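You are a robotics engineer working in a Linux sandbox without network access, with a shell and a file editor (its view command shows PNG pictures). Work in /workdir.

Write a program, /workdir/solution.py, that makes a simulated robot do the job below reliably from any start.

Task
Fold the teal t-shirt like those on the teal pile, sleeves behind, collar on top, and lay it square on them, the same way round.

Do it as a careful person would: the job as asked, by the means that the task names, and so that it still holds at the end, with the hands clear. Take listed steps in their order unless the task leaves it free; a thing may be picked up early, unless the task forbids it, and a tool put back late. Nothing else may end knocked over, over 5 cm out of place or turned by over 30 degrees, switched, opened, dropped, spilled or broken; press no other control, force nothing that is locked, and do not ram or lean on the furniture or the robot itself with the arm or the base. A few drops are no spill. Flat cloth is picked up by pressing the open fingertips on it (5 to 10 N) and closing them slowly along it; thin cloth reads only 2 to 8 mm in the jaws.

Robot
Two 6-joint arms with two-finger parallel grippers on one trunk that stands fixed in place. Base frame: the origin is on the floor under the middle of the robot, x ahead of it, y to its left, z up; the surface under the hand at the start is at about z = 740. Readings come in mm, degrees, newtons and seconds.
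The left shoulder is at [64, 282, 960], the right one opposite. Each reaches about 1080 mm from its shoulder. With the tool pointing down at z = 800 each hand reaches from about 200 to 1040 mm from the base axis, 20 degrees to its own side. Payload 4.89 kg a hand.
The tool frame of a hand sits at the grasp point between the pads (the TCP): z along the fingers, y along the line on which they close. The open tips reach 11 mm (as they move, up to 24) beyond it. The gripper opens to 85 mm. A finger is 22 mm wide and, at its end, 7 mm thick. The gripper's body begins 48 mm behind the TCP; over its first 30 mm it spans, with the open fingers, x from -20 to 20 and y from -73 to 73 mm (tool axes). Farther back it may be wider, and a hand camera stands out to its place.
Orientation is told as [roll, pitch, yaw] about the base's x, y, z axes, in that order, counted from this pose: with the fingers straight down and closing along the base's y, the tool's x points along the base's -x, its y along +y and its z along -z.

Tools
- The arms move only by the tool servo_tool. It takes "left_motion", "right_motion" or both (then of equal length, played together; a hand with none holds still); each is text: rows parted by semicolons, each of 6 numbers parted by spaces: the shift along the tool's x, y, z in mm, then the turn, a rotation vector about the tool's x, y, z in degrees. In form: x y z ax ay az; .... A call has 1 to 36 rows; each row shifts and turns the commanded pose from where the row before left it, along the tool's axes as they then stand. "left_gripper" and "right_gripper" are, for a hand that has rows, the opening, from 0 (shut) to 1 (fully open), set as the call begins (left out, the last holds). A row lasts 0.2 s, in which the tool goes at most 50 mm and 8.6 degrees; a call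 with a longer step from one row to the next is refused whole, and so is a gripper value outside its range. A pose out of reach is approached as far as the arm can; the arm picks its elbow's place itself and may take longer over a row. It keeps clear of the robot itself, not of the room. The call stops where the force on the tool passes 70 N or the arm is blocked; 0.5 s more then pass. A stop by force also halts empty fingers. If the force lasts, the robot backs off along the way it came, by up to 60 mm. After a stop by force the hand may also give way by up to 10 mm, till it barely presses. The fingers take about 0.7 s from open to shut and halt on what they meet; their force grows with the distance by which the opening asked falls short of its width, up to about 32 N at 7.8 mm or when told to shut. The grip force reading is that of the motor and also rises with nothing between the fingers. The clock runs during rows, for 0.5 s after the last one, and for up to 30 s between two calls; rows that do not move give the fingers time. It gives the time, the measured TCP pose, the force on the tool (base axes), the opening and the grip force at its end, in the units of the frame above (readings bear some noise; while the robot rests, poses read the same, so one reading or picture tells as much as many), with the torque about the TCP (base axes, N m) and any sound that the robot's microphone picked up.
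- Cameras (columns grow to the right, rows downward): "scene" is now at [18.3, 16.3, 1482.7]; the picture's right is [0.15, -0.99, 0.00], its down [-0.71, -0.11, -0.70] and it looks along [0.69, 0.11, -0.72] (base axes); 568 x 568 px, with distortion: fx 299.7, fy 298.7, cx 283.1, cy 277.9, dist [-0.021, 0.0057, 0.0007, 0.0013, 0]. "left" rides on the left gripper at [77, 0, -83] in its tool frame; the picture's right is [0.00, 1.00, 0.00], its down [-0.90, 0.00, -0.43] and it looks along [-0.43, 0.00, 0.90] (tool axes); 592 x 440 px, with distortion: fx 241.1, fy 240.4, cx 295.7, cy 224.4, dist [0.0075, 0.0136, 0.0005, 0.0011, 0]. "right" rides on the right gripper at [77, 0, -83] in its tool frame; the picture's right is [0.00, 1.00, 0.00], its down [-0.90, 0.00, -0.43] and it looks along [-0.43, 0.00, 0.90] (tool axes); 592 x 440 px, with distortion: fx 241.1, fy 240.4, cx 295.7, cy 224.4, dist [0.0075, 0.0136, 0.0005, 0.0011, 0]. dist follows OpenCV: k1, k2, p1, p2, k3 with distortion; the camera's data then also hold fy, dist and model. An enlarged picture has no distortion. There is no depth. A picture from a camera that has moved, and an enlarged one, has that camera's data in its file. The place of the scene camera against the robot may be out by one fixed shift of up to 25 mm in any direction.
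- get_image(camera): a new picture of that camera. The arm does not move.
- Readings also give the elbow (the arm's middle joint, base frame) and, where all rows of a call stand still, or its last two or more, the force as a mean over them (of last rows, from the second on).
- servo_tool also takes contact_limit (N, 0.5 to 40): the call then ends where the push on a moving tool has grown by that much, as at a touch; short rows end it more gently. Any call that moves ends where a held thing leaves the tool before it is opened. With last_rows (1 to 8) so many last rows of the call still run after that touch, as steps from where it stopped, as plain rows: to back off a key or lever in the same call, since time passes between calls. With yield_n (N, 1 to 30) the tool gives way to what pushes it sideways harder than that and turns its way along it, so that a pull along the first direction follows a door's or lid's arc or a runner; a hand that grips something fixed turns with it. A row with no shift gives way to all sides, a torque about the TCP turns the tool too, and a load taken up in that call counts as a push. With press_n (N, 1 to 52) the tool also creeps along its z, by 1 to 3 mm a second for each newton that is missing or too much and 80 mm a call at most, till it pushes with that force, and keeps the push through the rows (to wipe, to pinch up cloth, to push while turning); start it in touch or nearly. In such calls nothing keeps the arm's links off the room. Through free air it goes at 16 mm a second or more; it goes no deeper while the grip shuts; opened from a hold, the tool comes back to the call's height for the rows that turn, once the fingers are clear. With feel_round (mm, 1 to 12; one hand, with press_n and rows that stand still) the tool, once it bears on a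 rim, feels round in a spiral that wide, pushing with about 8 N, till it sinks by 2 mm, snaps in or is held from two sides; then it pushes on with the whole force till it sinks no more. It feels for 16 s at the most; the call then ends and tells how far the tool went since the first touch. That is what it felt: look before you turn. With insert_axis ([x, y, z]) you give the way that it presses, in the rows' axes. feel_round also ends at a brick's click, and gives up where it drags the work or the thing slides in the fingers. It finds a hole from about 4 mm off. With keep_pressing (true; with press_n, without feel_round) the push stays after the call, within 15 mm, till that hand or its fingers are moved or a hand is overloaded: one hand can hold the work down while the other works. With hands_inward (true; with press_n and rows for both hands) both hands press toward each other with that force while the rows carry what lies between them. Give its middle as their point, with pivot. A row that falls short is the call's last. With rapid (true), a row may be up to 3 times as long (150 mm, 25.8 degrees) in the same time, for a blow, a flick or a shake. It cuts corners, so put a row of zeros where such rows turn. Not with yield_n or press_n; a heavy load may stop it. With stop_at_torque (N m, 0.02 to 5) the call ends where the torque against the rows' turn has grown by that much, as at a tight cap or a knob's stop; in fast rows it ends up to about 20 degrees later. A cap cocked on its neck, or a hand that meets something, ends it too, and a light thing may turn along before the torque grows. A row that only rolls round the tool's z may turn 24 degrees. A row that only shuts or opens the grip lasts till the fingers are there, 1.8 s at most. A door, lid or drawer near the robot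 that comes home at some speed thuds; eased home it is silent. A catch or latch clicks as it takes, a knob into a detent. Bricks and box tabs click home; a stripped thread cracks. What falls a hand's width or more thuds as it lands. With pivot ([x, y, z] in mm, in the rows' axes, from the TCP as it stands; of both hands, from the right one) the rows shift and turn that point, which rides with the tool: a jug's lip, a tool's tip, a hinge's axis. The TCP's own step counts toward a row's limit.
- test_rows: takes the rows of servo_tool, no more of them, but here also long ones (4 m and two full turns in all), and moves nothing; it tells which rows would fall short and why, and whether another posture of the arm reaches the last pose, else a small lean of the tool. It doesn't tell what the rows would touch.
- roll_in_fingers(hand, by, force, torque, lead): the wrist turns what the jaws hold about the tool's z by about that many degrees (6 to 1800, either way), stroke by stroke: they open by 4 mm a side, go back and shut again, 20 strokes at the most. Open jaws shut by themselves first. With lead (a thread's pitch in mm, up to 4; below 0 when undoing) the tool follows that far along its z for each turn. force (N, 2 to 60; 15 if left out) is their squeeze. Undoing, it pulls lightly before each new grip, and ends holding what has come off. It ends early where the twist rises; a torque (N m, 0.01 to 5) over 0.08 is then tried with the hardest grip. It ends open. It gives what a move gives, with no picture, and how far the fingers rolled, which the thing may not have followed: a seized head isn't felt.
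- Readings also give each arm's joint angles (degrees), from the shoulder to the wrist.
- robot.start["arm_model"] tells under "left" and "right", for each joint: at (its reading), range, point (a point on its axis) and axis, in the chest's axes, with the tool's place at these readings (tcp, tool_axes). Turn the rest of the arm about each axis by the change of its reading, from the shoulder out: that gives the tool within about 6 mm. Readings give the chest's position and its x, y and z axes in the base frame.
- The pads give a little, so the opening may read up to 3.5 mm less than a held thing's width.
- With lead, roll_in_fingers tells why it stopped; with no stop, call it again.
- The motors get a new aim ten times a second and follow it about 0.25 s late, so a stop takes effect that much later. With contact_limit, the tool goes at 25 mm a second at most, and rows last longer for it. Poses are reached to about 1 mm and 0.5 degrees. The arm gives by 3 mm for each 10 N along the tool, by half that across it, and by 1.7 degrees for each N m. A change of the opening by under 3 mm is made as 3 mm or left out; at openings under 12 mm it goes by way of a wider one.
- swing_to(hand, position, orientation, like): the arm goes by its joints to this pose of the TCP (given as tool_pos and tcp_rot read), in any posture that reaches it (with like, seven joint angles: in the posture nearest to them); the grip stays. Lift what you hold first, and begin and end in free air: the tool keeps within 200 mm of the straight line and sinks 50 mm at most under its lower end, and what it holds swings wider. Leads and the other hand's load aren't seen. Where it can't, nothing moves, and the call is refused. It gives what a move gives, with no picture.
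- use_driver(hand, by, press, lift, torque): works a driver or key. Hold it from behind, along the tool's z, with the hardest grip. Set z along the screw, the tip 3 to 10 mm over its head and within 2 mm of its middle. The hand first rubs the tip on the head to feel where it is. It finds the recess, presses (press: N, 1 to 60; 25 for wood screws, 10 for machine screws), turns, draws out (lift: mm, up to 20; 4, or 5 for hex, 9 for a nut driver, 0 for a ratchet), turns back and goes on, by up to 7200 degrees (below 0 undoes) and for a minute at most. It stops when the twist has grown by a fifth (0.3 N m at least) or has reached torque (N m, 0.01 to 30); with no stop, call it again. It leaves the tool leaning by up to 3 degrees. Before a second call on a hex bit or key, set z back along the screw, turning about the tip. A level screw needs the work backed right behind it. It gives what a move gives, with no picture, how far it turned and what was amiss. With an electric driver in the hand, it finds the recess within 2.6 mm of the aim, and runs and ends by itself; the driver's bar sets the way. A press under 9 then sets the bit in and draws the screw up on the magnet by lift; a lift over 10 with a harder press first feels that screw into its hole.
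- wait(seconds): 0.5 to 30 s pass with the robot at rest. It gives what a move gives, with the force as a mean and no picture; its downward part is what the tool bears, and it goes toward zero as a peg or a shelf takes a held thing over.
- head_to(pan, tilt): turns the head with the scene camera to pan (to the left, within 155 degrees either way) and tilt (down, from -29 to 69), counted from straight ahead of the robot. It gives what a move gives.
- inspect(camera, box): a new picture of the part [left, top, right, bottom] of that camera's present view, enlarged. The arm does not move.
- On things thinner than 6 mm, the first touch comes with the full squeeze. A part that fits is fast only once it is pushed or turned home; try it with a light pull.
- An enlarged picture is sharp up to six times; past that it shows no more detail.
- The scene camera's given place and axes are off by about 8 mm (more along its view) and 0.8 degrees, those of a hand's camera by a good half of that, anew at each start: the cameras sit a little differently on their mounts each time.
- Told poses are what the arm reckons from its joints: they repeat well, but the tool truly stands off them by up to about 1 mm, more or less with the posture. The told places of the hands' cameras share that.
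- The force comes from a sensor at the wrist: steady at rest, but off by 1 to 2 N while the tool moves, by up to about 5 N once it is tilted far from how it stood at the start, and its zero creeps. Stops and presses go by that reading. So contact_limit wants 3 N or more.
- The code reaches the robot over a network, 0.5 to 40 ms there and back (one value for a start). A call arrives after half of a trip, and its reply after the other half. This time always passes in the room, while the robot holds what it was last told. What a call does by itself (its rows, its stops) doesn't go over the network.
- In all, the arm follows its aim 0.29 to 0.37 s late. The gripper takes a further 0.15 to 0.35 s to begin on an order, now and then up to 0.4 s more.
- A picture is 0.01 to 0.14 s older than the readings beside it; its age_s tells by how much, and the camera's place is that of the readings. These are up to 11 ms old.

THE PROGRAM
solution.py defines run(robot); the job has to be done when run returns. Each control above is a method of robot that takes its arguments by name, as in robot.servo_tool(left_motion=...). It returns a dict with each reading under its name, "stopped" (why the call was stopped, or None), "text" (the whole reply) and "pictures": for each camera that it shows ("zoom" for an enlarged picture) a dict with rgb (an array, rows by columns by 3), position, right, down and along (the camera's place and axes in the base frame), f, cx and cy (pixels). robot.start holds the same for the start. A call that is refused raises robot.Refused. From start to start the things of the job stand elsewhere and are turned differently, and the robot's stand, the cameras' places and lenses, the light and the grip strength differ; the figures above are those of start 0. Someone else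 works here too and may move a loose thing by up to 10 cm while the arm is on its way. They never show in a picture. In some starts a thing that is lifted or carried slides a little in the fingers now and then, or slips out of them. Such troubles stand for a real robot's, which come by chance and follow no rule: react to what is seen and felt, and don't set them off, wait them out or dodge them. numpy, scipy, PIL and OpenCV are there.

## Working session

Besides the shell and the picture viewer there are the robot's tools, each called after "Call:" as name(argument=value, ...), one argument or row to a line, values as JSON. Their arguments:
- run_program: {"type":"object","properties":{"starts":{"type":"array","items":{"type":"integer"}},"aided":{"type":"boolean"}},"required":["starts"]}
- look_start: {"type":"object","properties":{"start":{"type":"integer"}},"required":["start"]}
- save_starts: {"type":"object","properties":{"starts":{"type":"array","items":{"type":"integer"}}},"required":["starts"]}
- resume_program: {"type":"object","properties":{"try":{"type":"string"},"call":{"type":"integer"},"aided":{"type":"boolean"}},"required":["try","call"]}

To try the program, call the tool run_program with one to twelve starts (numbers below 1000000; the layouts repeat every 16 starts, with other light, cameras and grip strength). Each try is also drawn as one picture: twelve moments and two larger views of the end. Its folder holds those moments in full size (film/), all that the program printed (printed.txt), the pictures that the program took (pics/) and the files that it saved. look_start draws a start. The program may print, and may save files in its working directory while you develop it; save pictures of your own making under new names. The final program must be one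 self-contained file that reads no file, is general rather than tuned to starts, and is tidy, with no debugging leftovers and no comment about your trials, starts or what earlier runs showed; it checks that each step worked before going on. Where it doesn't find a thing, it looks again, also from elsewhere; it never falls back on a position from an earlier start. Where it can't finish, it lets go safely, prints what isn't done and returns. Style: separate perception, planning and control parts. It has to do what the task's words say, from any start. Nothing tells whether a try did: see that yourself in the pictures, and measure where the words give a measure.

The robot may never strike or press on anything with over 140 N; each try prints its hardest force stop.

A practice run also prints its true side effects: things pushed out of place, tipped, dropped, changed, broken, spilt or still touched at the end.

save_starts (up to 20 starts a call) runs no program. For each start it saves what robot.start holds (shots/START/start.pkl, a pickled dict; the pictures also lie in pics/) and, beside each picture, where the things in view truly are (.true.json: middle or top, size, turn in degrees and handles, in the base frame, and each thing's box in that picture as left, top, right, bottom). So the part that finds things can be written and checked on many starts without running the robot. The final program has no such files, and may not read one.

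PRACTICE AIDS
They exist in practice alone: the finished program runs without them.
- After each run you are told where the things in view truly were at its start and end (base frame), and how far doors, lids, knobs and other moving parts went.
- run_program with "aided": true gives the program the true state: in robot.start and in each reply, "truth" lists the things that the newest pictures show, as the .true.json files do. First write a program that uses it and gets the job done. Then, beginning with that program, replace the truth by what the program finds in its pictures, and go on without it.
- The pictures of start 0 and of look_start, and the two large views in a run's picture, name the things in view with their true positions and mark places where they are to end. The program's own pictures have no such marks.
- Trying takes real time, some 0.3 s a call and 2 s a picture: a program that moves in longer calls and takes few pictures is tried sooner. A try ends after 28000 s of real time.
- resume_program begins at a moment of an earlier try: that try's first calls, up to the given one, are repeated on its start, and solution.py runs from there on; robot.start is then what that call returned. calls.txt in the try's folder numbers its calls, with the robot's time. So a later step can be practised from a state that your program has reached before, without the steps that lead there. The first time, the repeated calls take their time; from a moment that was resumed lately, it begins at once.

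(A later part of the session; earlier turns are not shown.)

View /workdir/runs/003_start0/film.png

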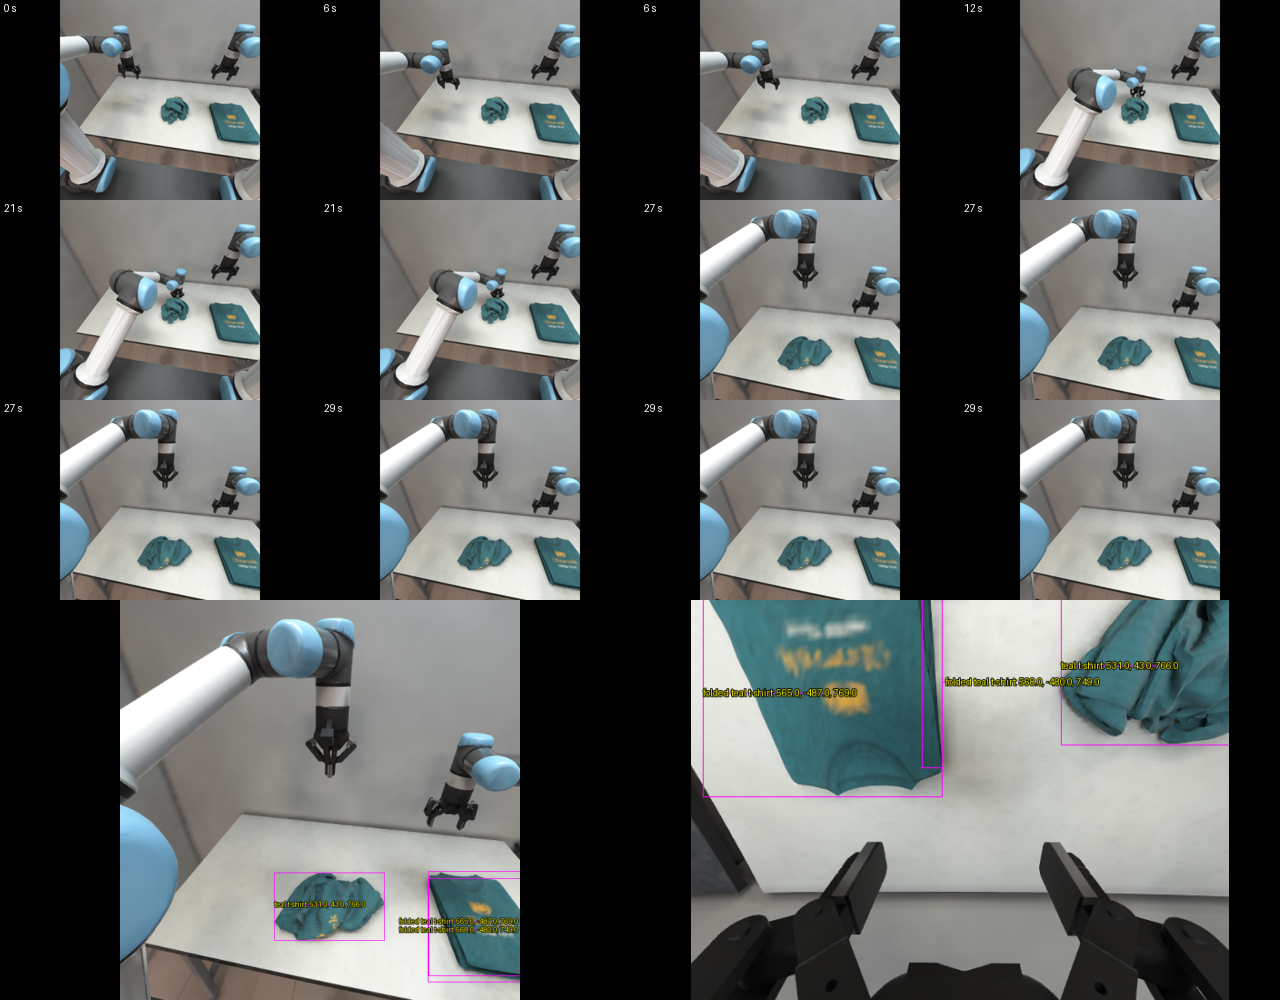

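View /workdir/runs/003_start0/pics/001_zoom.png

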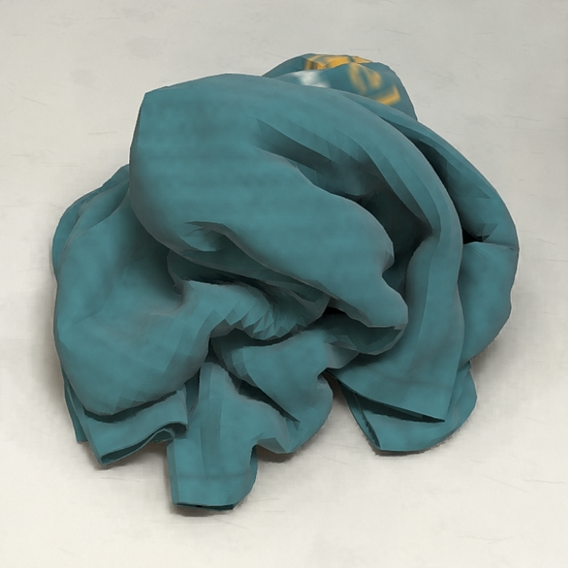

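View /workdir/runs/003_start0/pics/007_left.png

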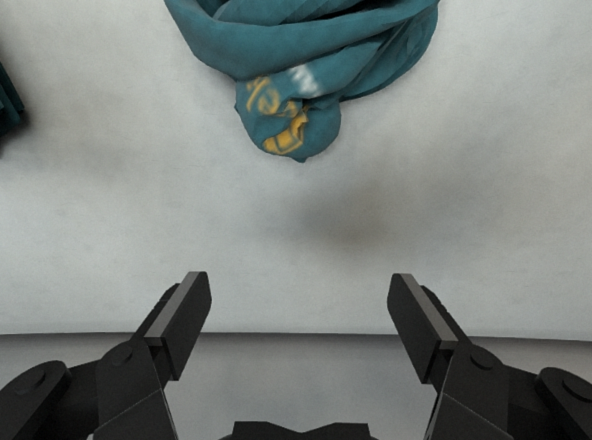

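Call:
run_program(
  starts=[0,6],
  aided=true,
)

```text
start 0: the program ran to its end; ended at 21 s after 10 calls; force stops 0; side effects: staff shirt is still touched; picture: runs/004_start0/film.png
truly, at the start (base frame, mm): teal t-shirt middle [597.0, -36.0, 781.0], its own corners (two of the hem, then the upper outer ends) [[460.0, 6.0, 742.0], [596.0, -17.0, 741.0], [512.0, -114.0, 743.0], [526.0, 42.0, 741.0]], the middle of its top edge [737.0, -44.0, 749.0], 13% lying open; folded teal t-shirt middle [565.0, -487.0, 769.0], turned -86.0 degrees; folded teal t-shirt middle [568.0, -480.0, 749.0], turned -89.0 degrees
truly, at the end (base frame, mm): teal t-shirt middle [660.0, 84.0, 1532.0], its own corners (two of the hem, then the upper outer ends) [[640.0, 94.0, 1779.0], [578.0, 129.0, 1439.0], [697.0, 128.0, 1137.0], [603.0, 67.0, 1736.0]], the middle of its top edge [654.0, 66.0, 1422.0], 6% lying open; folded teal t-shirt middle [565.0, -487.0, 769.0], turned -86.0 degrees; folded teal t-shirt middle [568.0, -480.0, 749.0], turned -89.0 degrees
#1 servo_tool real 1/1 t=1.3 | R [450, -550, 1100] F[0.2, -0.1, 0.7] w85.1 g0
#2 servo_tool real 1/2 t=2.6 | L [482, 0, 930] F[0.4, -0.4, 0.0] w55.1 g0
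#3 servo_tool real 11/13 t=5.0 | L [481, -2, 764] F[-0.1, 1.5, 8.3] w56.2 g2
#4 servo_tool real 62/74 t=11.6 | L [483, -2, 768] F[0.59, 3.33, 16.78] w6.3 g12
#5 servo_tool real 37/111 t=15.1 | L [623, 102, 1240] F[-0.97, 0.34, -1.43] w5.9 g10
#6 servo_tool real 27/138 t=18.8 | L [619, 100, 1791] F[-3.43, 0.32, 1.04] w5.9 g10
#7 head_to real 9/147 t=20.1
   truth [[640, 94, 1779], [578, 129, 1439], [697, 127, 1137], [602, 67, 1736]] neck [653.0, 66.0, 1422.0] open 0.06 top 1829.0
#9 wait real 6/154 t=21.1
   truth [[640, 94, 1779], [578, 129, 1439], [697, 128, 1137], [603, 67, 1736]] neck [654.0, 66.0, 1422.0] open 0.06 top 1829.0

start 6: the program ran to its end; ended at 18 s after 10 calls; force stops 0; side effects: staff shirt is still touched; picture: runs/004_start6/film.png
truly, at the start (base frame, mm): teal t-shirt middle [713.0, -66.0, 781.0], its own corners (two of the hem, then the upper outer ends) [[592.0, 10.0, 742.0], [717.0, -48.0, 741.0], [610.0, -119.0, 743.0], [665.0, 28.0, 741.0]], the middle of its top edge [846.0, -110.0, 749.0], 13% lying open; folded teal t-shirt middle [684.0, -452.0, 769.0], turned -69.0 degrees; folded teal t-shirt middle [683.0, -452.0, 749.0], turned -72.0 degrees
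truly, at the end (base frame, mm): teal t-shirt middle [679.0, 76.0, 1708.0], its own corners (two of the hem, then the upper outer ends) [[679.0, 99.0, 1588.0], [704.0, 96.0, 1752.0], [674.0, 34.0, 1575.0], [660.0, 134.0, 1497.0]], the middle of its top edge [761.0, 98.0, 1573.0], 8% lying open; folded teal t-shirt middle [684.0, -452.0, 769.0], turned -69.0 degrees; folded teal t-shirt middle [683.0, -452.0, 749.0], turned -72.0 degrees
#1 servo_tool real 2/2 t=1.5 | R [450, -549, 1100] F[0.2, -0.2, -0.2] w85.2 g0
#2 servo_tool real 1/3 t=2.8 | L [713, -65, 950] F[0.5, 0.5, 0.1] w85.2 g0
#3 servo_tool real 11/14 t=4.5 | L [715, -67, 801] F[-0.8, 0.3, 2.0] w85.2 g0
#4 servo_tool real 54/68 t=8.6 | L [714, -67, 801] F[-0.28, 0.44, 2.14] w14.4 g21
#5 servo_tool real 47/115 t=12.0 | L [618, 98, 1250] F[-0.84, 0.95, -0.65] w13.2 g18
#6 servo_tool real 46/161 t=16.0 | L [618, 99, 1790] F[1.22, 2.45, -1.97] w13.2 g18
#7 head_to real 15/175 t=17.3
   truth [[680, 99, 1588], [704, 96, 1752], [675, 34, 1575], [660, 134, 1497]] neck [762.0, 98.0, 1573.0] open 0.08 top 1853.0
#9 wait real 12/189 t=18.4
   truth [[679, 99, 1588], [704, 96, 1752], [674, 34, 1575], [660, 134, 1497]] neck [761.0, 98.0, 1573.0] open 0.08 top 1853.0
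```

```bash
cd /workdir; awk 'NR%4==0' /tmp/load.txt; ls runs; python3 dev/sheet.py /tmp/a.png 2 568 runs/00[4-9]*/my/*.pkl
```

```text
16:57:26 0.10 0.05 0.01 1/135 1122
16:58:06 0.12 0.06 0.01 2/135 1134
16:58:46 0.06 0.05 0.01 1/135 1146
16:59:26 0.10 0.06 0.01 2/134 1158
17:00:06 0.05 0.05 0.00 2/132 1171
17:00:46 0.02 0.04 0.00 1/128 1192
002_start0
003_start0
004_start0
004_start6
```

```bash
cd /workdir; python3 dev/sheet.py /tmp/a.png 2 568 runs/004_start0/my/02*.pkl runs/004_start6/my/02*.pkl; ls runs/004_start0/my
```

```text
01_scene.pkl
02_scene.pkl
```

View /tmp/a.png

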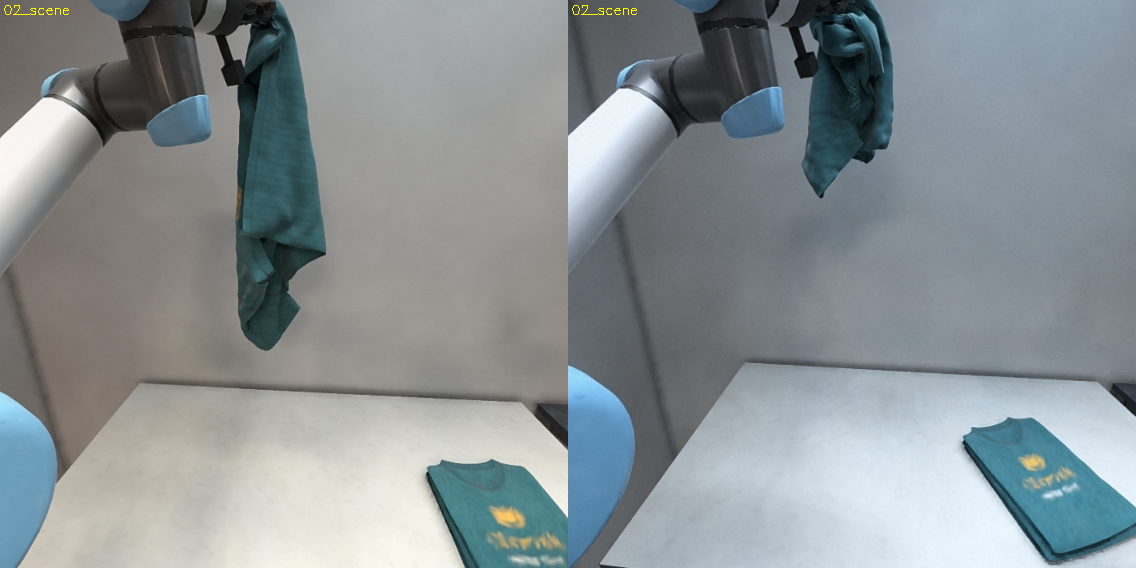

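```bash
cd /workdir/dev; cat >> lib.py <<'E'

def teal(rgb):
    c=cv2.GaussianBlur(rgb,(0,0),0.7).astype('f4')+2; r,g,b=c[...,0],c[...,1],c[...,2]
    return ((g-r)/(g+r)>0.15)&((b-g)/(b+g)<0.09)&(g>18)
X1,Y1,S=1300,1200,2
def topv(p,z=743): return top(p,z=z,s=S)
def xy(rc): rc=np.asarray(rc,float); return np.stack([X1-rc[...,0]*S,Y1-rc[...,1]*S],-1)
def px(p): return (int(round((Y1-p[1])/S)),int(round((X1-p[0])/S)))
# layout: near edge, left edge, pile's left side
LAY={0:(280,700,-340),1:(245,770,-270),2:(435,600,-420),3:(385,490,-420),4:(405,530,-350),5:(490,510,-380),6:(405,590,-280),7:(385,690,-330),8:(445,660,-400),9:(195,890,0),10:(200,1030,120),11:(410,620,-380),12:(275,620,-360),13:(450,470,-420),14:(240,850,-190),15:(295,690,-240)}
CEN={0:(597,-36),1:(447,52),2:(765,-89),3:(625,-256),4:(707,-156),5:(731,-188),6:(713,-66),7:(690,13),8:(669,1),9:(440,232),10:(509,290),11:(700,-1),12:(610,-29),13:(773,-189),14:(541,169),15:(618,24)}
def startno(): return int(os.getcwd().split('start')[-1].split('_')[0])
def shirtmask(p,ymin,z=743):
    m=teal(topv(p,z)).astype('u1'); m[:,px((0,ymin))[0]:]=0
    m=cv2.morphologyEx(m,cv2.MORPH_OPEN,np.ones((3,3),'u1'))
    n,l,st,_=cv2.connectedComponentsWithStats(m)
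    return l==1+np.argmax(st[1:,4])
E
cat > ../solution.py <<'E'
import sys; sys.path.insert(0,'/workdir/dev')
from lib import *
def run(robot):
    d=Dev(robot); t=d.shirt(); c=np.array(t['centre']); oc=np.array(t['own_corners']); no=startno(); near,yl,yp=LAY[no%16]
    var=no%4; W=(40,40,60,60)[var]; press=var%2
    print('variant',W,press)
    d.go({'right':([350,-650,1100],tool())},step=120)
    def pinch(h,g,yaw,zt=743):
        yaw=(yaw+90)%180-90; R=tool(yaw)
        d.go({h:([*g,900],R)},step=120,grip={h:W})
        d.go({h:([*g,790],R)},{h:([*g,zt+tip(W)],R),'n':2})
        for i in range(3):
            w=d.r[h+'_gripper_width']
            d.go(hold=1,grip={h:0},**({'press_n':6} if press else {}))
            if w-d.r[h+'_gripper_width']<1: break
    def lift(h,P):
        Q=V(P[0],P[1],1250); d.go({h:(d.pose(h)[0]+V(0,0,100),None)},{h:(Q,d.sidetool(h,Q,25)),'step':80})
        if d.r['stopped']: return False
        d.go({h:(P,d.sidetool(h,P,100)),'step':80},hold=2)
        d.tell(); return not d.r['stopped']
    xw=max(near+200,520); y0=max(yp+330,20)
    zmax=max(z for z in range(1400,1800,10) if ik('left',[xw,y0,z],d.sidetool('left',[xw,y0],100))[1]<805)
    P=V(xw,y0,zmax)
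    n=np.array(t['neck']); u=n[:2]-c[:2]; u/=np.linalg.norm(u)
    g=n[:2]-15*u; yaw=np.degrees(np.arctan2(u[1],u[0]))
    d.call('head_to',pan=np.degrees(np.arctan2(y0+100,xw)),tilt=28)
    for cyc in range(3):
        pinch('left',g,yaw)
        ok=lift('left',P); d.pic()
        if ok:
            low=min(q[2] for q in d.shirt()['own_corners']); L=P[2]-low+20
            Q=V(xw,y0,min(P[2],740+L)); E=V(xw,y0+450,max(850,740+L-470))
            d.go({'left':(Q,d.sidetool('left',Q,70)),'step':80},{'left':(E,d.sidetool('left',E,20)),'step':48})
            if cyc==2: break
            E2=V(xw,min(y0+520,yl-150),850)
            d.go({'left':(E2,tool()),'step':70})
        d.go({'left':(d.pose('left')[0]+V(0,0,5),None)},grip={'left':60})
        d.go({'left':([xw+40,y0+80,1150],tool()),'step':120},hold=1)
        p=d.pic('left'); d.tell(); m=shirtmask(p,yp+25); q=xy(np.argwhere(m))
        e=q[q[:,1]<q[:,1].min()+6].mean(0); inn=q[np.linalg.norm(q-e,axis=1)<50].mean(0)-e; inn/=np.linalg.norm(inn)
        g=e+24*inn; yaw=np.degrees(np.arctan2(inn[1],inn[0])); print('   tail',e,inn)
    # right hand takes the tail
    d.go({'right':([xw+40,y0-60,1100],tool()),'step':120},hold=1)
    p=d.pic('right'); d.tell(); m=shirtmask(p,yp+25); q=xy(np.argwhere(m))
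    e=q[q[:,1]<q[:,1].min()+6].mean(0); inn=q[np.linalg.norm(q-e,axis=1)<50].mean(0)-e; inn/=np.linalg.norm(inn)
    pinch('right',e+24*inn,np.degrees(np.arctan2(inn[1],inn[0])))
    ym=(yl+yp)/2; 
    def both(x,z,sep,tilt): return {h:([x,ym+SIDE[h]*sep/2,z],tool(0,tilt,0)) for h in HANDS}
    d.go({'right':(d.pose('right')[0]+V(0,0,100),None)},dict(both(xw+100,1380,640,45),step=70))
    for sep in range(680,1100,40):
        d.go(both(xw+100,1380,sep,45),hold=1); d.tell()
        if abs(d.r['left_contact_force'][1]-d.r['right_contact_force'][1])>6 or d.r['stopped']: break
    d.pic()
E
```

```text
(no output)
```

Call:
run_program(
  starts=[0,1,2,3,4,5,6,7,8,11,12,15],
  aided=true,
)

```text
start 0: the program ran to its end; ended at 85 s after 46 calls; force stops 0; side effects: staff shirt is still touched; picture: runs/005_start0/film.png
truly, at the start (base frame, mm): teal t-shirt middle [597.0, -36.0, 781.0], its own corners (two of the hem, then the upper outer ends) [[460.0, 6.0, 742.0], [596.0, -17.0, 741.0], [512.0, -114.0, 743.0], [526.0, 42.0, 741.0]], the middle of its top edge [737.0, -44.0, 749.0], 13% lying open; folded teal t-shirt middle [565.0, -487.0, 769.0], turned -86.0 degrees; folded teal t-shirt middle [568.0, -480.0, 749.0], turned -89.0 degrees
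truly, at the end (base frame, mm): teal t-shirt middle [650.0, 198.0, 1229.0], its own corners (two of the hem, then the upper outer ends) [[618.0, 123.0, 1099.0], [652.0, -199.0, 1352.0], [691.0, 47.0, 958.0], [642.0, 577.0, 1361.0]], the middle of its top edge [667.0, 376.0, 1047.0], 15% lying open
51.0] open 0.28 top 798.0
   tail [488.21052632 -49.57894737] [0.18317161 0.98308095]
#27 servo_tool real 2/564 t=48.0 | L [493, -26, 900] F[-0.2, 0.1, -0.4] w40.3 g0
#28 servo_tool real 9/573 t=49.6 | L [494, -27, 766] F[-0.3, 0.8, 5.2] w40.7 g0
#29 servo_tool real 65/638 t=55.3 | L [494, -27, 768] F[0.86, -0.26, 6.02] w4.8 g10
#30 servo_tool real 11/649 t=56.2 | L [494, -27, 768] F[0.96, -0.39, 6.47] w4.8 g10
#31 servo_tool real 47/695 t=59.2 | L [524, 17, 1247] F[-1.6, 0.4, -1.8] w4.1 g8
#32 servo_tool real 34/729 t=61.7 | L [521, 19, 1790] F[-3.48, 0.11, 1.81] w3.7 g7
   truth [[612, 36, 1302], [535, -59, 1060], [644, 17, 1134], [544, 5, 1794]] neck [481.0, 41.0, 1453.0] open 0.08 top 1806.0
#34 servo_tool real 53/784 t=66.0 | L [522, 472, 1020] F[-0.1, 0.2, -0.2] w3.7 g7
#35 servo_tool real 20/805 t=68.2 | R [559, -40, 1099] F[-0.7, 0.4, 0.4] w85.1 g0
   truth [[564, 240, 752], [625, -26, 743], [540, 114, 741], [532, 476, 994]] neck [481.0, 349.0, 742.0] open 0.21 top 1009.0
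#37 servo_tool real 14/820 t=69.8 | R [599, 6, 900] F[0.1, 0.0, 1.2] w40.3 g0
#38 servo_tool real 17/837 t=71.5 | R [599, 6, 767] F[-0.6, -0.2, 3.9] w40.7 g1
#39 servo_tool real 61/897 t=77.2 | R [599, 6, 769] F[-0.32, -0.4, 6.5] w3.7 g5
#40 servo_tool real 10/907 t=78.0 | R [599, 6, 769] F[0.04, -0.45, 6.99] w3.7 g4
#41 servo_tool real 31/938 t=80.9 | L [622, 499, 1379] F[-1.7, -0.4, -1.4] w3.7 g8 | R [618, -137, 1378] F[-0.1, -1.2, -1.0] w1.9 g32
#42 servo_tool real 12/950 t=81.9 | L [620, 520, 1380] F[-1.6, -0.8, -1.0] w3.7 g8 | R [621, -160, 1379] F[0.3, -0.5, -0.7] w1.9 g31
   truth [[596, 114, 1040], [648, -156, 1347], [662, 47, 890], [642, 520, 1360]] neck [655.0, 393.0, 1010.0] open 0.15 top 1383.0
#43 servo_tool real 12/962 t=83.0 | L [620, 540, 1380] F[-1.5, -1.3, -1.0] w4.1 g8 | R [620, -180, 1380] F[-0.5, 0.1, -0.7] w1.9 g31
   truth [[605, 118, 1061], [647, -173, 1349], [661, 44, 910], [641, 540, 1360]] neck [657.0, 389.0, 1020.0] open 0.14 top 1384.0
#44 servo_tool real 13/974 t=84.1 | L [620, 560, 1379] F[-2.1, -3.1, -0.8] w4.1 g8 | R [620, -201, 1380] F[-0.3, 0.9, -0.1] w1.9 g32
   truth [[612, 122, 1079], [651, -185, 1349], [677, 44, 932], [642, 559, 1359]] neck [661.0, 384.0, 1031.0] open 0.14 top 1383.0
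#45 servo_tool real 12/987 t=85.1 | L [620, 578, 1381] F[-1.4, -5.3, -0.7] w4.4 g10 | R [619, -219, 1380] F[0.4, 4.5, -0.8] w1.9 g32
   truth [[618, 123, 1099], [652, -199, 1352], [691, 47, 958], [642, 577, 1361]] neck [667.0, 376.0, 1047.0] open 0.15 top 1383.0

start 1: the program ran to its end; ended at 76 s after 43 calls; force stops 0; side effects: staff shirt is still touched; picture: runs/005_start1/film.png
truly, at the start (base frame, mm): teal t-shirt middle [447.0, 52.0, 781.0], its own corners (two of the hem, then the upper outer ends) [[306.0, 73.0, 742.0], [444.0, 70.0, 741.0], [375.0, -38.0, 743.0], [366.0, 119.0, 741.0]], the middle of its top edge [587.0, 66.0, 749.0], 13% lying open; folded teal t-shirt middle [575.0, -436.0, 769.0], turned -100.0 degrees; folded teal t-shirt middle [579.0, -433.0, 749.0], turned -102.0 degrees
truly, at the end (base frame, mm): teal t-shirt middle [649.0, 278.0, 1273.0], its own corners (two of the hem, then the upper outer ends) [[649.0, 151.0, 1076.0], [647.0, -64.0, 1356.0], [708.0, 169.0, 1056.0], [658.0, 556.0, 1271.0]], the middle of its top edge [660.0, 477.0, 1170.0], 17% lying open
5
#18 servo_tool real 19/455 t=34.1 | L [493, 80, 769] F[0.6, -0.5, 5.6] w4.0 g45
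#19 servo_tool real 45/499 t=36.4 | L [520, 59, 1247] F[-0.4, 0.2, -1.6] w4.0 g44
#20 servo_tool real 30/529 t=38.9 | L [519, 59, 1790] F[-1.93, -1.19, -0.13] w3.6 g45
   truth [[540, 86, 1531], [562, 67, 1791], [508, 118, 1262], [562, 92, 1120]] neck [455.0, 51.0, 1130.0] open 0.08 top 1826.0
#22 servo_tool real 56/586 t=43.4 | L [520, 509, 960] F[0.0, -0.6, 0.2] w3.6 g45
#23 servo_tool real 15/601 t=44.6 | L [521, 580, 850] F[0.7, 0.5, -0.3] w3.6 g44
#24 servo_tool real 20/621 t=46.3 | L [521, 580, 855] F[0.1, -0.1, 0.0] w60.1 g0
#25 servo_tool real 5/626 t=48.2 | L [559, 141, 1152] F[0.4, 0.4, 0.4] w60.1 g0
   truth [[509, 468, 742], [545, 603, 742], [492, 188, 741], [570, 90, 741]] neck [437.0, 113.0, 742.0] open 0.25 top 805.0
   tail [512.68292683 -13.41463415] [-0.06595143  0.99782283]
#27 servo_tool real 2/630 t=50.0 | L [512, 9, 900] F[0.9, -0.8, -0.2] w40.0 g0
#28 servo_tool real 12/642 t=51.7 | L [512, 10, 767] F[0.6, 0.4, 4.4] w40.0 g0
#29 servo_tool real 22/664 t=53.2 | L [512, 10, 769] F[0.5, -1.1, 5.8] w4.4 g45
#30 servo_tool real 12/676 t=54.1 | L [512, 10, 769] F[0.6, -1.4, 6.2] w4.4 g45
#31 servo_tool real 42/718 t=56.3 | L [519, 58, 1247] F[-1.2, -0.2, -1.2] w4.0 g45
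#32 servo_tool real 34/752 t=58.8 | L [518, 61, 1791] F[-1.96, -1.78, 0.22] w4.0 g44
   truth [[581, 72, 1255], [456, 36, 1102], [659, 27, 1290], [563, 89, 1705]] neck [601.0, 91.0, 1601.0] open 0.09 top 1830.0
#34 servo_tool real 62/815 t=63.3 | L [521, 509, 979] F[0.0, -0.6, -0.8] w3.6 g46
#35 servo_tool real 20/835 t=65.4 | R [557, 1, 1099] F[0.2, -0.2, -0.1] w85.2 g0
   truth [[549, 231, 742], [452, 104, 741], [627, 176, 741], [528, 516, 857]] neck [554.0, 425.0, 758.0] open 0.3 top 971.0
#37 servo_tool real 15/852 t=67.2 | R [418, 80, 900] F[0.0, -0.7, -0.1] w40.0 g0
#38 servo_tool real 15/868 t=68.9 | R [417, 82, 767] F[0.4, 0.0, 1.9] w40.0 g0
#39 servo_tool real 30/897 t=71.4 | R [418, 83, 767] F[-0.7, -1.3, 5.1] w3.2 g45
#40 servo_tool real 10/907 t=72.2 | R [418, 83, 767] F[0.0, -1.0, 5.2] w3.2 g45
#41 servo_tool real 34/942 t=75.3 | L [621, 568, 1381] F[-0.3, -3.1, -1.1] w3.6 g44 | R [620, -70, 1378] F[1.6, 2.3, -1.2] w2.9 g45
#42 servo_tool real 9/951 t=76.4 | L [620, 589, 1380] F[-0.7, -6.6, -0.4] w3.6 g45 | R [620, -89, 1380] F[0.8, 5.8, -1.4] w2.9 g45
   truth [[650, 151, 1076], [647, -64, 1356], [708, 169, 1056], [658, 556, 1271]] neck [660.0, 477.0, 1170.0] open 0.16 top 1391.0

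start 2: the program ran to its end; ended at 77 s after 53 calls; force stops 0; side effects: staff shirt is still touched; picture: runs/005_start2/film.png
truly, at the start (base frame, mm): teal t-shirt middle [765.0, -89.0, 781.0], its own corners (two of the hem, then the upper outer ends) [[640.0, -19.0, 742.0], [769.0, -70.0, 741.0], [666.0, -148.0, 743.0], [712.0, 2.0, 741.0]], the middle of its top edge [901.0, -125.0, 749.0], 13% lying open
truly, at the end (base frame, mm): teal t-shirt middle [716.0, -452.0, 1118.0], its own corners (two of the hem, then the upper outer ends) [[635.0, -465.0, 804.0], [769.0, -430.0, 1020.0], [787.0, -499.0, 1253.0], [708.0, -388.0, 846.0]], the middle of its top edge [766.0, -519.0, 1122.0], 8% lying open
58, 1021], [786, -319, 1253], [703, -208, 847]] neck [767.0, -339.0, 1121.0] open 0.08 top 1395.0
#44 servo_tool real 12/298 t=68.8 | L [736, 469, 1380] F[0.4, 1.4, -0.5] w0.0 g22 | R [735, -289, 1380] F[0.2, -0.3, -3.3] w6.0 g24
   truth [[634, -303, 804], [772, -275, 1020], [787, -338, 1253], [707, -225, 846]] neck [767.0, -358.0, 1121.0] open 0.08 top 1395.0
#45 servo_tool real 12/310 t=69.9 | L [735, 490, 1380] F[0.4, 1.1, -0.6] w0.0 g23 | R [735, -310, 1380] F[-0.3, -0.2, -2.8] w6.0 g24
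   truth [[636, -327, 805], [771, -294, 1020], [788, -359, 1253], [707, -246, 847]] neck [767.0, -379.0, 1122.0] open 0.08 top 1395.0
#46 servo_tool real 14/324 t=70.9 | L [735, 510, 1381] F[0.3, 1.3, -1.2] w0.0 g23 | R [734, -330, 1380] F[-0.2, -0.5, -2.6] w6.0 g23
   truth [[635, -344, 805], [770, -312, 1020], [787, -378, 1254], [707, -264, 847]] neck [765.0, -398.0, 1122.0] open 0.08 top 1395.0
#47 servo_tool real 13/337 t=72.0 | L [735, 530, 1380] F[0.6, 1.5, -0.7] w0.0 g23 | R [735, -350, 1380] F[-0.2, -0.2, -2.6] w6.0 g24
   truth [[638, -363, 804], [772, -333, 1020], [787, -399, 1254], [712, -285, 847]] neck [768.0, -419.0, 1122.0] open 0.08 top 1395.0
#48 servo_tool real 12/349 t=73.0 | L [734, 550, 1380] F[0.5, 0.9, -0.8] w0.0 g23 | R [735, -370, 1380] F[-0.9, -0.7, -2.7] w6.0 g23
   truth [[637, -384, 804], [771, -353, 1020], [788, -418, 1253], [709, -306, 846]] neck [769.0, -438.0, 1121.0] open 0.08 top 1395.0
#49 servo_tool real 13/362 t=74.1 | L [735, 570, 1380] F[0.2, 1.1, -0.8] w0.0 g24 | R [735, -390, 1380] F[-0.5, -0.8, -2.9] w6.0 g24
   truth [[636, -404, 804], [770, -375, 1020], [787, -440, 1253], [710, -328, 846]] neck [766.0, -459.0, 1121.0] open 0.08 top 1395.0
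#50 servo_tool real 13/376 t=75.1 | L [735, 590, 1380] F[0.0, 1.0, -0.7] w0.0 g23 | R [735, -410, 1380] F[-0.4, -0.4, -2.5] w6.0 g23
   truth [[638, -422, 804], [771, -391, 1020], [788, -459, 1254], [711, -346, 847]] neck [767.0, -479.0, 1122.0] open 0.08 top 1395.0
#51 servo_tool real 14/390 t=76.2 | L [735, 611, 1380] F[0.2, 1.2, -1.0] w0.0 g23 | R [735, -430, 1380] F[-0.6, -0.4, -2.9] w6.0 g24
   truth [[637, -444, 805], [771, -411, 1020], [787, -480, 1254], [710, -366, 847]] neck [766.0, -499.0, 1122.0] open 0.08 top 1396.0
#52 servo_tool real 19/409 t=77.2 | L [735, 629, 1380] F[0.1, 1.5, -0.3] w0.0 g24 | R [735, -450, 1380] F[-0.8, -0.4, -2.4] w6.0 g24
   truth [[635, -464, 804], [769, -429, 1020], [787, -499, 1253], [707, -386, 847]] neck [765.0, -519.0, 1122.0] open 0.08 top 1395.0

start 3: the program ran to its end; ended at 77 s after 53 calls; force stops 0; side effects: staff shirt is still touched; picture: runs/005_start3/film.png
truly, at the start (base frame, mm): teal t-shirt middle [625.0, -256.0, 781.0], its own corners (two of the hem, then the upper outer ends) [[491.0, -208.0, 742.0], [626.0, -237.0, 741.0], [537.0, -330.0, 743.0], [559.0, -175.0, 741.0]], the middle of its top edge [765.0, -270.0, 749.0], 13% lying open; folded teal t-shirt middle [710.0, -571.0, 769.0], turned -91.0 degrees; folded teal t-shirt middle [715.0, -569.0, 749.0], turned -94.0 degrees
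truly, at the end (base frame, mm): teal t-shirt middle [724.0, -498.0, 1147.0], its own corners (two of the hem, then the upper outer ends) [[719.0, -444.0, 839.0], [742.0, -481.0, 1052.0], [668.0, -528.0, 1273.0], [810.0, -483.0, 884.0]], the middle of its top edge [704.0, -546.0, 1121.0], 8% lying open
2, 1053], [668, -344, 1273], [820, -296, 886]] neck [705.0, -356.0, 1120.0] open 0.09 top 1415.0
#44 servo_tool real 16/316 t=68.4 | L [686, 416, 1380] F[0.0, 2.3, -0.6] w0.0 g36 | R [685, -345, 1380] F[-1.8, -0.5, -4.0] w4.9 g45
   truth [[723, -283, 840], [740, -318, 1052], [667, -367, 1273], [810, -323, 884]] neck [705.0, -382.0, 1120.0] open 0.08 top 1415.0
#45 servo_tool real 14/330 t=69.4 | L [685, 434, 1380] F[0.7, 2.4, -0.1] w0.0 g36 | R [686, -365, 1380] F[-2.1, -0.5, -3.4] w4.9 g45
   truth [[719, -308, 839], [742, -341, 1052], [668, -387, 1274], [811, -342, 884]] neck [707.0, -404.0, 1120.0] open 0.08 top 1415.0
#46 servo_tool real 14/344 t=70.5 | L [685, 455, 1380] F[0.1, 1.9, -0.3] w0.0 g36 | R [685, -385, 1380] F[-1.7, -0.9, -3.5] w4.9 g45
   truth [[714, -326, 839], [742, -362, 1052], [668, -409, 1274], [811, -362, 884]] neck [706.0, -426.0, 1121.0] open 0.08 top 1415.0
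#47 servo_tool real 14/358 t=71.5 | L [684, 475, 1380] F[0.3, 1.8, -0.3] w0.0 g36 | R [685, -405, 1379] F[-1.2, -0.4, -3.8] w4.9 g45
   truth [[717, -339, 839], [743, -380, 1051], [667, -427, 1273], [813, -380, 884]] neck [704.0, -445.0, 1121.0] open 0.09 top 1415.0
#48 servo_tool real 16/374 t=72.6 | L [686, 495, 1380] F[0.4, 2.0, -0.6] w0.0 g36 | R [685, -425, 1380] F[-1.9, -1.0, -4.0] w4.9 g44
   truth [[718, -359, 840], [744, -400, 1052], [667, -447, 1274], [814, -403, 884]] neck [703.0, -466.0, 1121.0] open 0.08 top 1415.0
#49 servo_tool real 18/392 t=73.7 | L [685, 515, 1380] F[0.6, 1.7, -1.1] w0.0 g36 | R [684, -445, 1380] F[-2.0, -0.3, -4.0] w4.9 g45
   truth [[718, -378, 840], [743, -421, 1052], [667, -467, 1274], [812, -423, 884]] neck [703.0, -486.0, 1121.0] open 0.09 top 1415.0
#50 servo_tool real 20/413 t=74.7 | L [684, 535, 1380] F[0.4, 1.4, -0.3] w0.0 g36 | R [685, -465, 1380] F[-2.2, -1.0, -4.1] w4.9 g45
   truth [[722, -397, 840], [745, -440, 1052], [667, -486, 1273], [816, -441, 885]] neck [704.0, -504.0, 1121.0] open 0.08 top 1415.0
#51 servo_tool real 18/431 t=75.8 | L [685, 555, 1380] F[0.2, 1.9, -1.0] w0.0 g36 | R [685, -485, 1381] F[-1.6, -0.4, -3.6] w4.9 g44
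   truth [[720, -417, 841], [745, -460, 1053], [668, -507, 1274], [815, -460, 885]] neck [705.0, -525.0, 1122.0] open 0.08 top 1416.0
#52 servo_tool real 20/450 t=76.8 | L [685, 575, 1380] F[0.5, 2.1, -1.0] w0.0 g36 | R [685, -505, 1380] F[-1.7, -0.5, -4.0] w4.9 g45
   truth [[719, -438, 840], [744, -481, 1052], [667, -527, 1273], [813, -481, 884]] neck [704.0, -545.0, 1121.0] open 0.08 top 1415.0

start 4: the program ran to its end; ended at 73 s after 53 calls; force stops 0; side effects: staff shirt is still touched; picture: runs/005_start4/film.png
truly, at the start (base frame, mm): teal t-shirt middle [707.0, -156.0, 781.0], its own corners (two of the hem, then the upper outer ends) [[599.0, -61.0, 742.0], [715.0, -139.0, 741.0], [597.0, -192.0, 743.0], [675.0, -56.0, 741.0]], the middle of its top edge [832.0, -220.0, 749.0], 13% lying open; folded teal t-shirt middle [714.0, -523.0, 769.0], turned -110.0 degrees; folded teal t-shirt middle [717.0, -511.0, 749.0], turned -112.0 degrees
truly, at the end (base frame, mm): teal t-shirt middle [741.0, -452.0, 1067.0], its own corners (two of the hem, then the upper outer ends) [[788.0, -366.0, 770.0], [730.0, -479.0, 931.0], [697.0, -412.0, 1196.0], [845.0, -475.0, 839.0]], the middle of its top edge [648.0, -459.0, 1058.0], 9% lying open

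   truth [[775, -203, 767], [732, -309, 932], [694, -238, 1196], [845, -297, 840]] neck [649.0, -290.0, 1059.0] open 0.09 top 1380.0
#44 servo_tool real 9/276 t=65.1 | L [705, 470, 1379] F[0.8, -0.8, 1.3] w0.0 g21 | R [705, -290, 1380] F[0.0, 2.0, -1.5] w1.9 g26
   truth [[783, -218, 768], [732, -324, 932], [697, -254, 1196], [846, -319, 840]] neck [650.0, -303.0, 1059.0] open 0.09 top 1380.0
#45 servo_tool real 9/285 t=66.1 | L [705, 490, 1381] F[0.8, 0.0, 1.5] w0.0 g21 | R [705, -309, 1380] F[0.2, 2.4, -0.9] w1.9 g25
   truth [[786, -227, 770], [733, -336, 932], [697, -270, 1197], [847, -330, 840]] neck [650.0, -316.0, 1059.0] open 0.09 top 1380.0
#46 servo_tool real 10/295 t=67.2 | L [705, 510, 1380] F[1.2, -0.6, 1.3] w0.0 g21 | R [705, -331, 1379] F[0.1, 2.3, -0.9] w1.9 g26
   truth [[785, -252, 769], [733, -359, 931], [697, -292, 1196], [847, -353, 840]] neck [650.0, -339.0, 1058.0] open 0.09 top 1379.0
#47 servo_tool real 8/303 t=68.2 | L [705, 530, 1380] F[0.4, -0.5, 1.4] w0.0 g21 | R [705, -350, 1380] F[0.7, 2.5, -1.0] w1.9 g26
   truth [[783, -273, 769], [733, -380, 932], [698, -312, 1197], [846, -374, 841]] neck [650.0, -359.0, 1059.0] open 0.09 top 1380.0
#48 servo_tool real 9/312 t=69.2 | L [705, 550, 1380] F[1.1, -0.3, 1.5] w0.0 g20 | R [705, -370, 1380] F[0.5, 1.8, -0.7] w1.9 g26
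   truth [[783, -294, 768], [732, -400, 931], [697, -332, 1196], [845, -393, 840]] neck [649.0, -379.0, 1059.0] open 0.09 top 1380.0
#49 servo_tool real 9/321 t=70.3 | L [705, 571, 1380] F[0.7, 0.1, 1.3] w0.0 g21 | R [706, -390, 1380] F[0.7, 1.6, -0.9] w1.9 g26
   truth [[786, -314, 768], [734, -419, 931], [698, -352, 1196], [848, -414, 840]] neck [651.0, -398.0, 1058.0] open 0.09 top 1379.0
#50 servo_tool real 9/330 t=71.3 | L [705, 590, 1380] F[1.6, -0.5, 1.1] w0.0 g21 | R [705, -410, 1380] F[0.6, 1.6, -0.8] w1.9 g26
   truth [[784, -336, 769], [732, -440, 932], [697, -372, 1196], [845, -434, 840]] neck [650.0, -419.0, 1059.0] open 0.09 top 1380.0
#51 servo_tool real 9/339 t=72.3 | L [705, 610, 1379] F[0.5, -0.7, 1.4] w0.0 g21 | R [705, -430, 1380] F[0.9, 2.4, -0.1] w1.9 g26
   truth [[784, -354, 769], [732, -460, 931], [697, -392, 1196], [845, -453, 840]] neck [650.0, -439.0, 1059.0] open 0.09 top 1380.0
#52 servo_tool real 9/348 t=73.4 | L [705, 630, 1380] F[1.3, -0.5, 1.3] w0.0 g21 | R [705, -450, 1379] F[0.5, 2.3, -0.7] w1.9 g26
   truth [[788, -366, 770], [730, -479, 931], [697, -412, 1196], [845, -475, 839]] neck [648.0, -459.0, 1058.0] open 0.09 top 1379.0

start 5: the program ran to its end; ended at 72 s after 53 calls; force stops 0; side effects: none; picture: runs/005_start5/film.png
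truly, at the start (base frame, mm): teal t-shirt middle [731.0, -188.0, 781.0], its own corners (two of the hem, then the upper outer ends) [[589.0, -203.0, 742.0], [724.0, -171.0, 741.0], [684.0, -293.0, 743.0], [636.0, -144.0, 741.0]], the middle of its top edge [863.0, -139.0, 749.0], 13% lying open
truly, at the end (base frame, mm): teal t-shirt middle [731.0, -188.0, 781.0], its own corners (two of the hem, then the upper outer ends) [[589.0, -203.0, 742.0], [724.0, -171.0, 741.0], [684.0, -293.0, 742.0], [636.0, -144.0, 741.0]], the middle of its top edge [863.0, -139.0, 749.0], 13% lying open
-295, 1380] F[0.7, 1.0, -3.0] w0.0 g21
   truth [[589, -203, 742], [724, -171, 741], [684, -293, 742], [636, -144, 741]] neck [863.0, -139.0, 749.0] open 0.13 top 881.0
#44 servo_tool real 1/144 t=64.2 | L [790, 445, 1380] F[1.0, 0.6, 2.7] w0.0 g20 | R [791, -314, 1380] F[0.5, 1.5, -2.7] w0.0 g22
   truth [[589, -203, 742], [724, -171, 741], [684, -293, 742], [636, -144, 741]] neck [863.0, -139.0, 749.0] open 0.13 top 881.0
#45 servo_tool real 1/145 t=65.2 | L [790, 465, 1380] F[0.9, 0.6, 2.7] w0.0 g21 | R [790, -335, 1380] F[0.5, 1.2, -3.3] w0.0 g21
   truth [[589, -203, 742], [724, -171, 741], [684, -293, 742], [636, -144, 741]] neck [863.0, -139.0, 749.0] open 0.13 top 881.0
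#46 servo_tool real 1/147 t=66.3 | L [790, 484, 1380] F[1.0, 0.7, 2.6] w0.0 g20 | R [790, -355, 1380] F[0.4, 1.0, -2.6] w0.0 g21
   truth [[589, -203, 742], [724, -171, 741], [684, -293, 742], [636, -144, 741]] neck [863.0, -139.0, 749.0] open 0.13 top 881.0
#47 servo_tool real 2/149 t=67.3 | L [790, 505, 1380] F[1.1, 0.5, 3.0] w0.0 g20 | R [790, -375, 1380] F[0.7, 1.0, -2.5] w0.0 g22
   truth [[589, -203, 742], [724, -171, 741], [684, -293, 742], [636, -144, 741]] neck [863.0, -139.0, 749.0] open 0.13 top 881.0
#48 servo_tool real 1/150 t=68.3 | L [790, 525, 1380] F[1.1, 0.5, 2.8] w0.0 g20 | R [791, -396, 1380] F[0.9, 1.4, -2.7] w0.0 g22
   truth [[589, -203, 742], [724, -171, 741], [684, -293, 742], [636, -144, 741]] neck [863.0, -139.0, 749.0] open 0.13 top 881.0
#49 servo_tool real 1/151 t=69.3 | L [790, 545, 1380] F[1.0, 0.5, 2.8] w0.0 g20 | R [789, -415, 1380] F[0.8, 1.0, -2.8] w0.0 g22
   truth [[589, -203, 742], [724, -171, 741], [684, -293, 742], [636, -144, 741]] neck [863.0, -139.0, 749.0] open 0.13 top 881.0
#50 servo_tool real 1/153 t=70.3 | L [790, 565, 1380] F[0.8, 0.4, 2.6] w0.0 g20 | R [791, -435, 1380] F[0.6, 1.1, -2.8] w0.0 g22
   truth [[589, -203, 742], [724, -171, 741], [684, -293, 742], [636, -144, 741]] neck [863.0, -139.0, 749.0] open 0.13 top 881.0
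#51 servo_tool real 1/154 t=71.3 | L [790, 585, 1381] F[0.7, 0.8, 2.5] w0.0 g21 | R [790, -455, 1380] F[0.5, 1.3, -2.8] w0.0 g22
   truth [[589, -203, 742], [724, -171, 741], [684, -293, 742], [636, -144, 741]] neck [863.0, -139.0, 749.0] open 0.13 top 881.0
#52 servo_tool real 2/156 t=72.3 | L [790, 605, 1380] F[0.9, 0.5, 2.4] w0.0 g20 | R [790, -474, 1380] F[0.7, 1.3, -2.8] w0.0 g22
   truth [[589, -203, 742], [724, -171, 741], [684, -293, 742], [636, -144, 741]] neck [863.0, -139.0, 749.0] open 0.13 top 881.0

start 6: the program ran to its end; ended at 79 s after 44 calls; force stops 0; side effects: staff shirt is still touched; picture: runs/005_start6/film.png
truly, at the start (base frame, mm): teal t-shirt middle [713.0, -66.0, 781.0], its own corners (two of the hem, then the upper outer ends) [[592.0, 10.0, 742.0], [717.0, -48.0, 741.0], [610.0, -119.0, 743.0], [665.0, 28.0, 741.0]], the middle of its top edge [846.0, -110.0, 749.0], 13% lying open; folded teal t-shirt middle [684.0, -452.0, 769.0], turned -69.0 degrees; folded teal t-shirt middle [683.0, -452.0, 749.0], turned -72.0 degrees
truly, at the end (base frame, mm): teal t-shirt middle [700.0, 165.0, 1249.0], its own corners (two of the hem, then the upper outer ends) [[747.0, 75.0, 1093.0], [741.0, -188.0, 1373.0], [707.0, 33.0, 959.0], [744.0, 512.0, 1387.0]], the middle of its top edge [676.0, 376.0, 1125.0], 15% lying open
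, 87, 1238], [673, -8, 1464], [582, 70, 1702], [689, -24, 1294]] neck [601.0, 36.0, 1540.0] open 0.08 top 1814.0
#22 servo_tool real 78/358 t=42.8 | L [603, 500, 850] F[-0.4, -0.2, 0.7] w7.2 g3
#23 servo_tool real 19/378 t=44.1 | L [605, 439, 851] F[0.3, 0.9, 0.4] w6.9 g2
#24 servo_tool real 21/399 t=45.6 | L [605, 439, 855] F[0.1, 0.5, 0.0] w60.0 g0
#25 servo_tool real 21/420 t=47.3 | L [646, 132, 1152] F[0.3, 1.0, -0.4] w60.0 g0
   truth [[712, 111, 742], [683, 183, 791], [597, 431, 741], [698, 33, 745]] neck [614.0, 303.0, 757.0] open 0.21 top 808.0
   tail [692.4375  40.4375] [-0.05807686  0.99831211]
#27 servo_tool real 8/430 t=49.1 | L [691, 64, 900] F[0.1, 0.8, 0.5] w60.0 g0
#28 servo_tool real 16/445 t=50.8 | L [691, 64, 762] F[-0.3, 0.3, 0.6] w60.0 g0
#29 servo_tool real 58/503 t=54.3 | L [692, 64, 764] F[0.12, 0.34, 3.05] w4.8 g22
#30 servo_tool real 14/517 t=55.2 | L [692, 64, 764] F[-0.69, 0.3, 4.39] w4.8 g23
#31 servo_tool real 54/571 t=57.6 | L [605, 52, 1248] F[-0.1, 0.5, -0.7] w4.8 g23
#32 servo_tool real 32/603 t=60.1 | L [606, 49, 1780] F[0.39, 1.73, 0.23] w4.8 g23
   truth [[734, 35, 1261], [631, 73, 1026], [583, -38, 1133], [621, 42, 1816]] neck [652.0, 65.0, 1481.0] open 0.09 top 1818.0
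#34 servo_tool real 58/663 t=64.4 | L [607, 500, 1044] F[0.0, 1.0, 0.4] w4.5 g23
#35 servo_tool real 24/687 t=66.5 | R [645, -10, 1102] F[-0.2, -0.2, 0.0] w85.2 g0
   truth [[690, 266, 747], [615, 2, 747], [517, 163, 741], [643, 513, 1034]] neck [623.0, 345.0, 817.0] open 0.24 top 1068.0
#37 servo_tool real 20/709 t=68.1 | R [595, 25, 901] F[0.5, -0.3, 0.1] w60.3 g0
#38 servo_tool real 23/732 t=69.8 | R [594, 25, 763] F[-0.1, -0.5, 4.1] w60.9 g2
#39 servo_tool real 47/779 t=72.7 | R [595, 26, 768] F[-1.31, -0.35, 10.57] w6.3 g19
#40 servo_tool real 14/793 t=73.6 | R [595, 26, 768] F[-1.08, 0.75, 13.38] w6.3 g18
#41 servo_tool real 50/843 t=76.5 | L [707, 474, 1380] F[0.1, 0.2, 0.0] w4.5 g22 | R [703, -163, 1375] F[0.2, 1.7, -1.9] w5.7 g17
#42 servo_tool real 14/857 t=77.6 | L [705, 496, 1380] F[-0.2, -1.1, -0.1] w4.8 g23 | R [705, -184, 1379] F[0.1, 3.2, -1.8] w5.7 g17
   truth [[741, 74, 1070], [743, -169, 1372], [705, 36, 942], [744, 494, 1387]] neck [672.0, 375.0, 1117.0] open 0.15 top 1406.0
#43 servo_tool real 13/870 t=78.6 | L [705, 514, 1380] F[-0.4, -3.6, -0.1] w4.8 g23 | R [705, -204, 1380] F[0.0, 6.0, -1.5] w6.0 g18
   truth [[746, 75, 1093], [741, -188, 1373], [706, 33, 960], [744, 512, 1387]] neck [676.0, 376.0, 1125.0] open 0.15 top 1406.0

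start 7: the program ran to its end; ended at 84 s after 43 calls; force stops 0; side effects: staff shirt is still touched; picture: runs/005_start7/film.png
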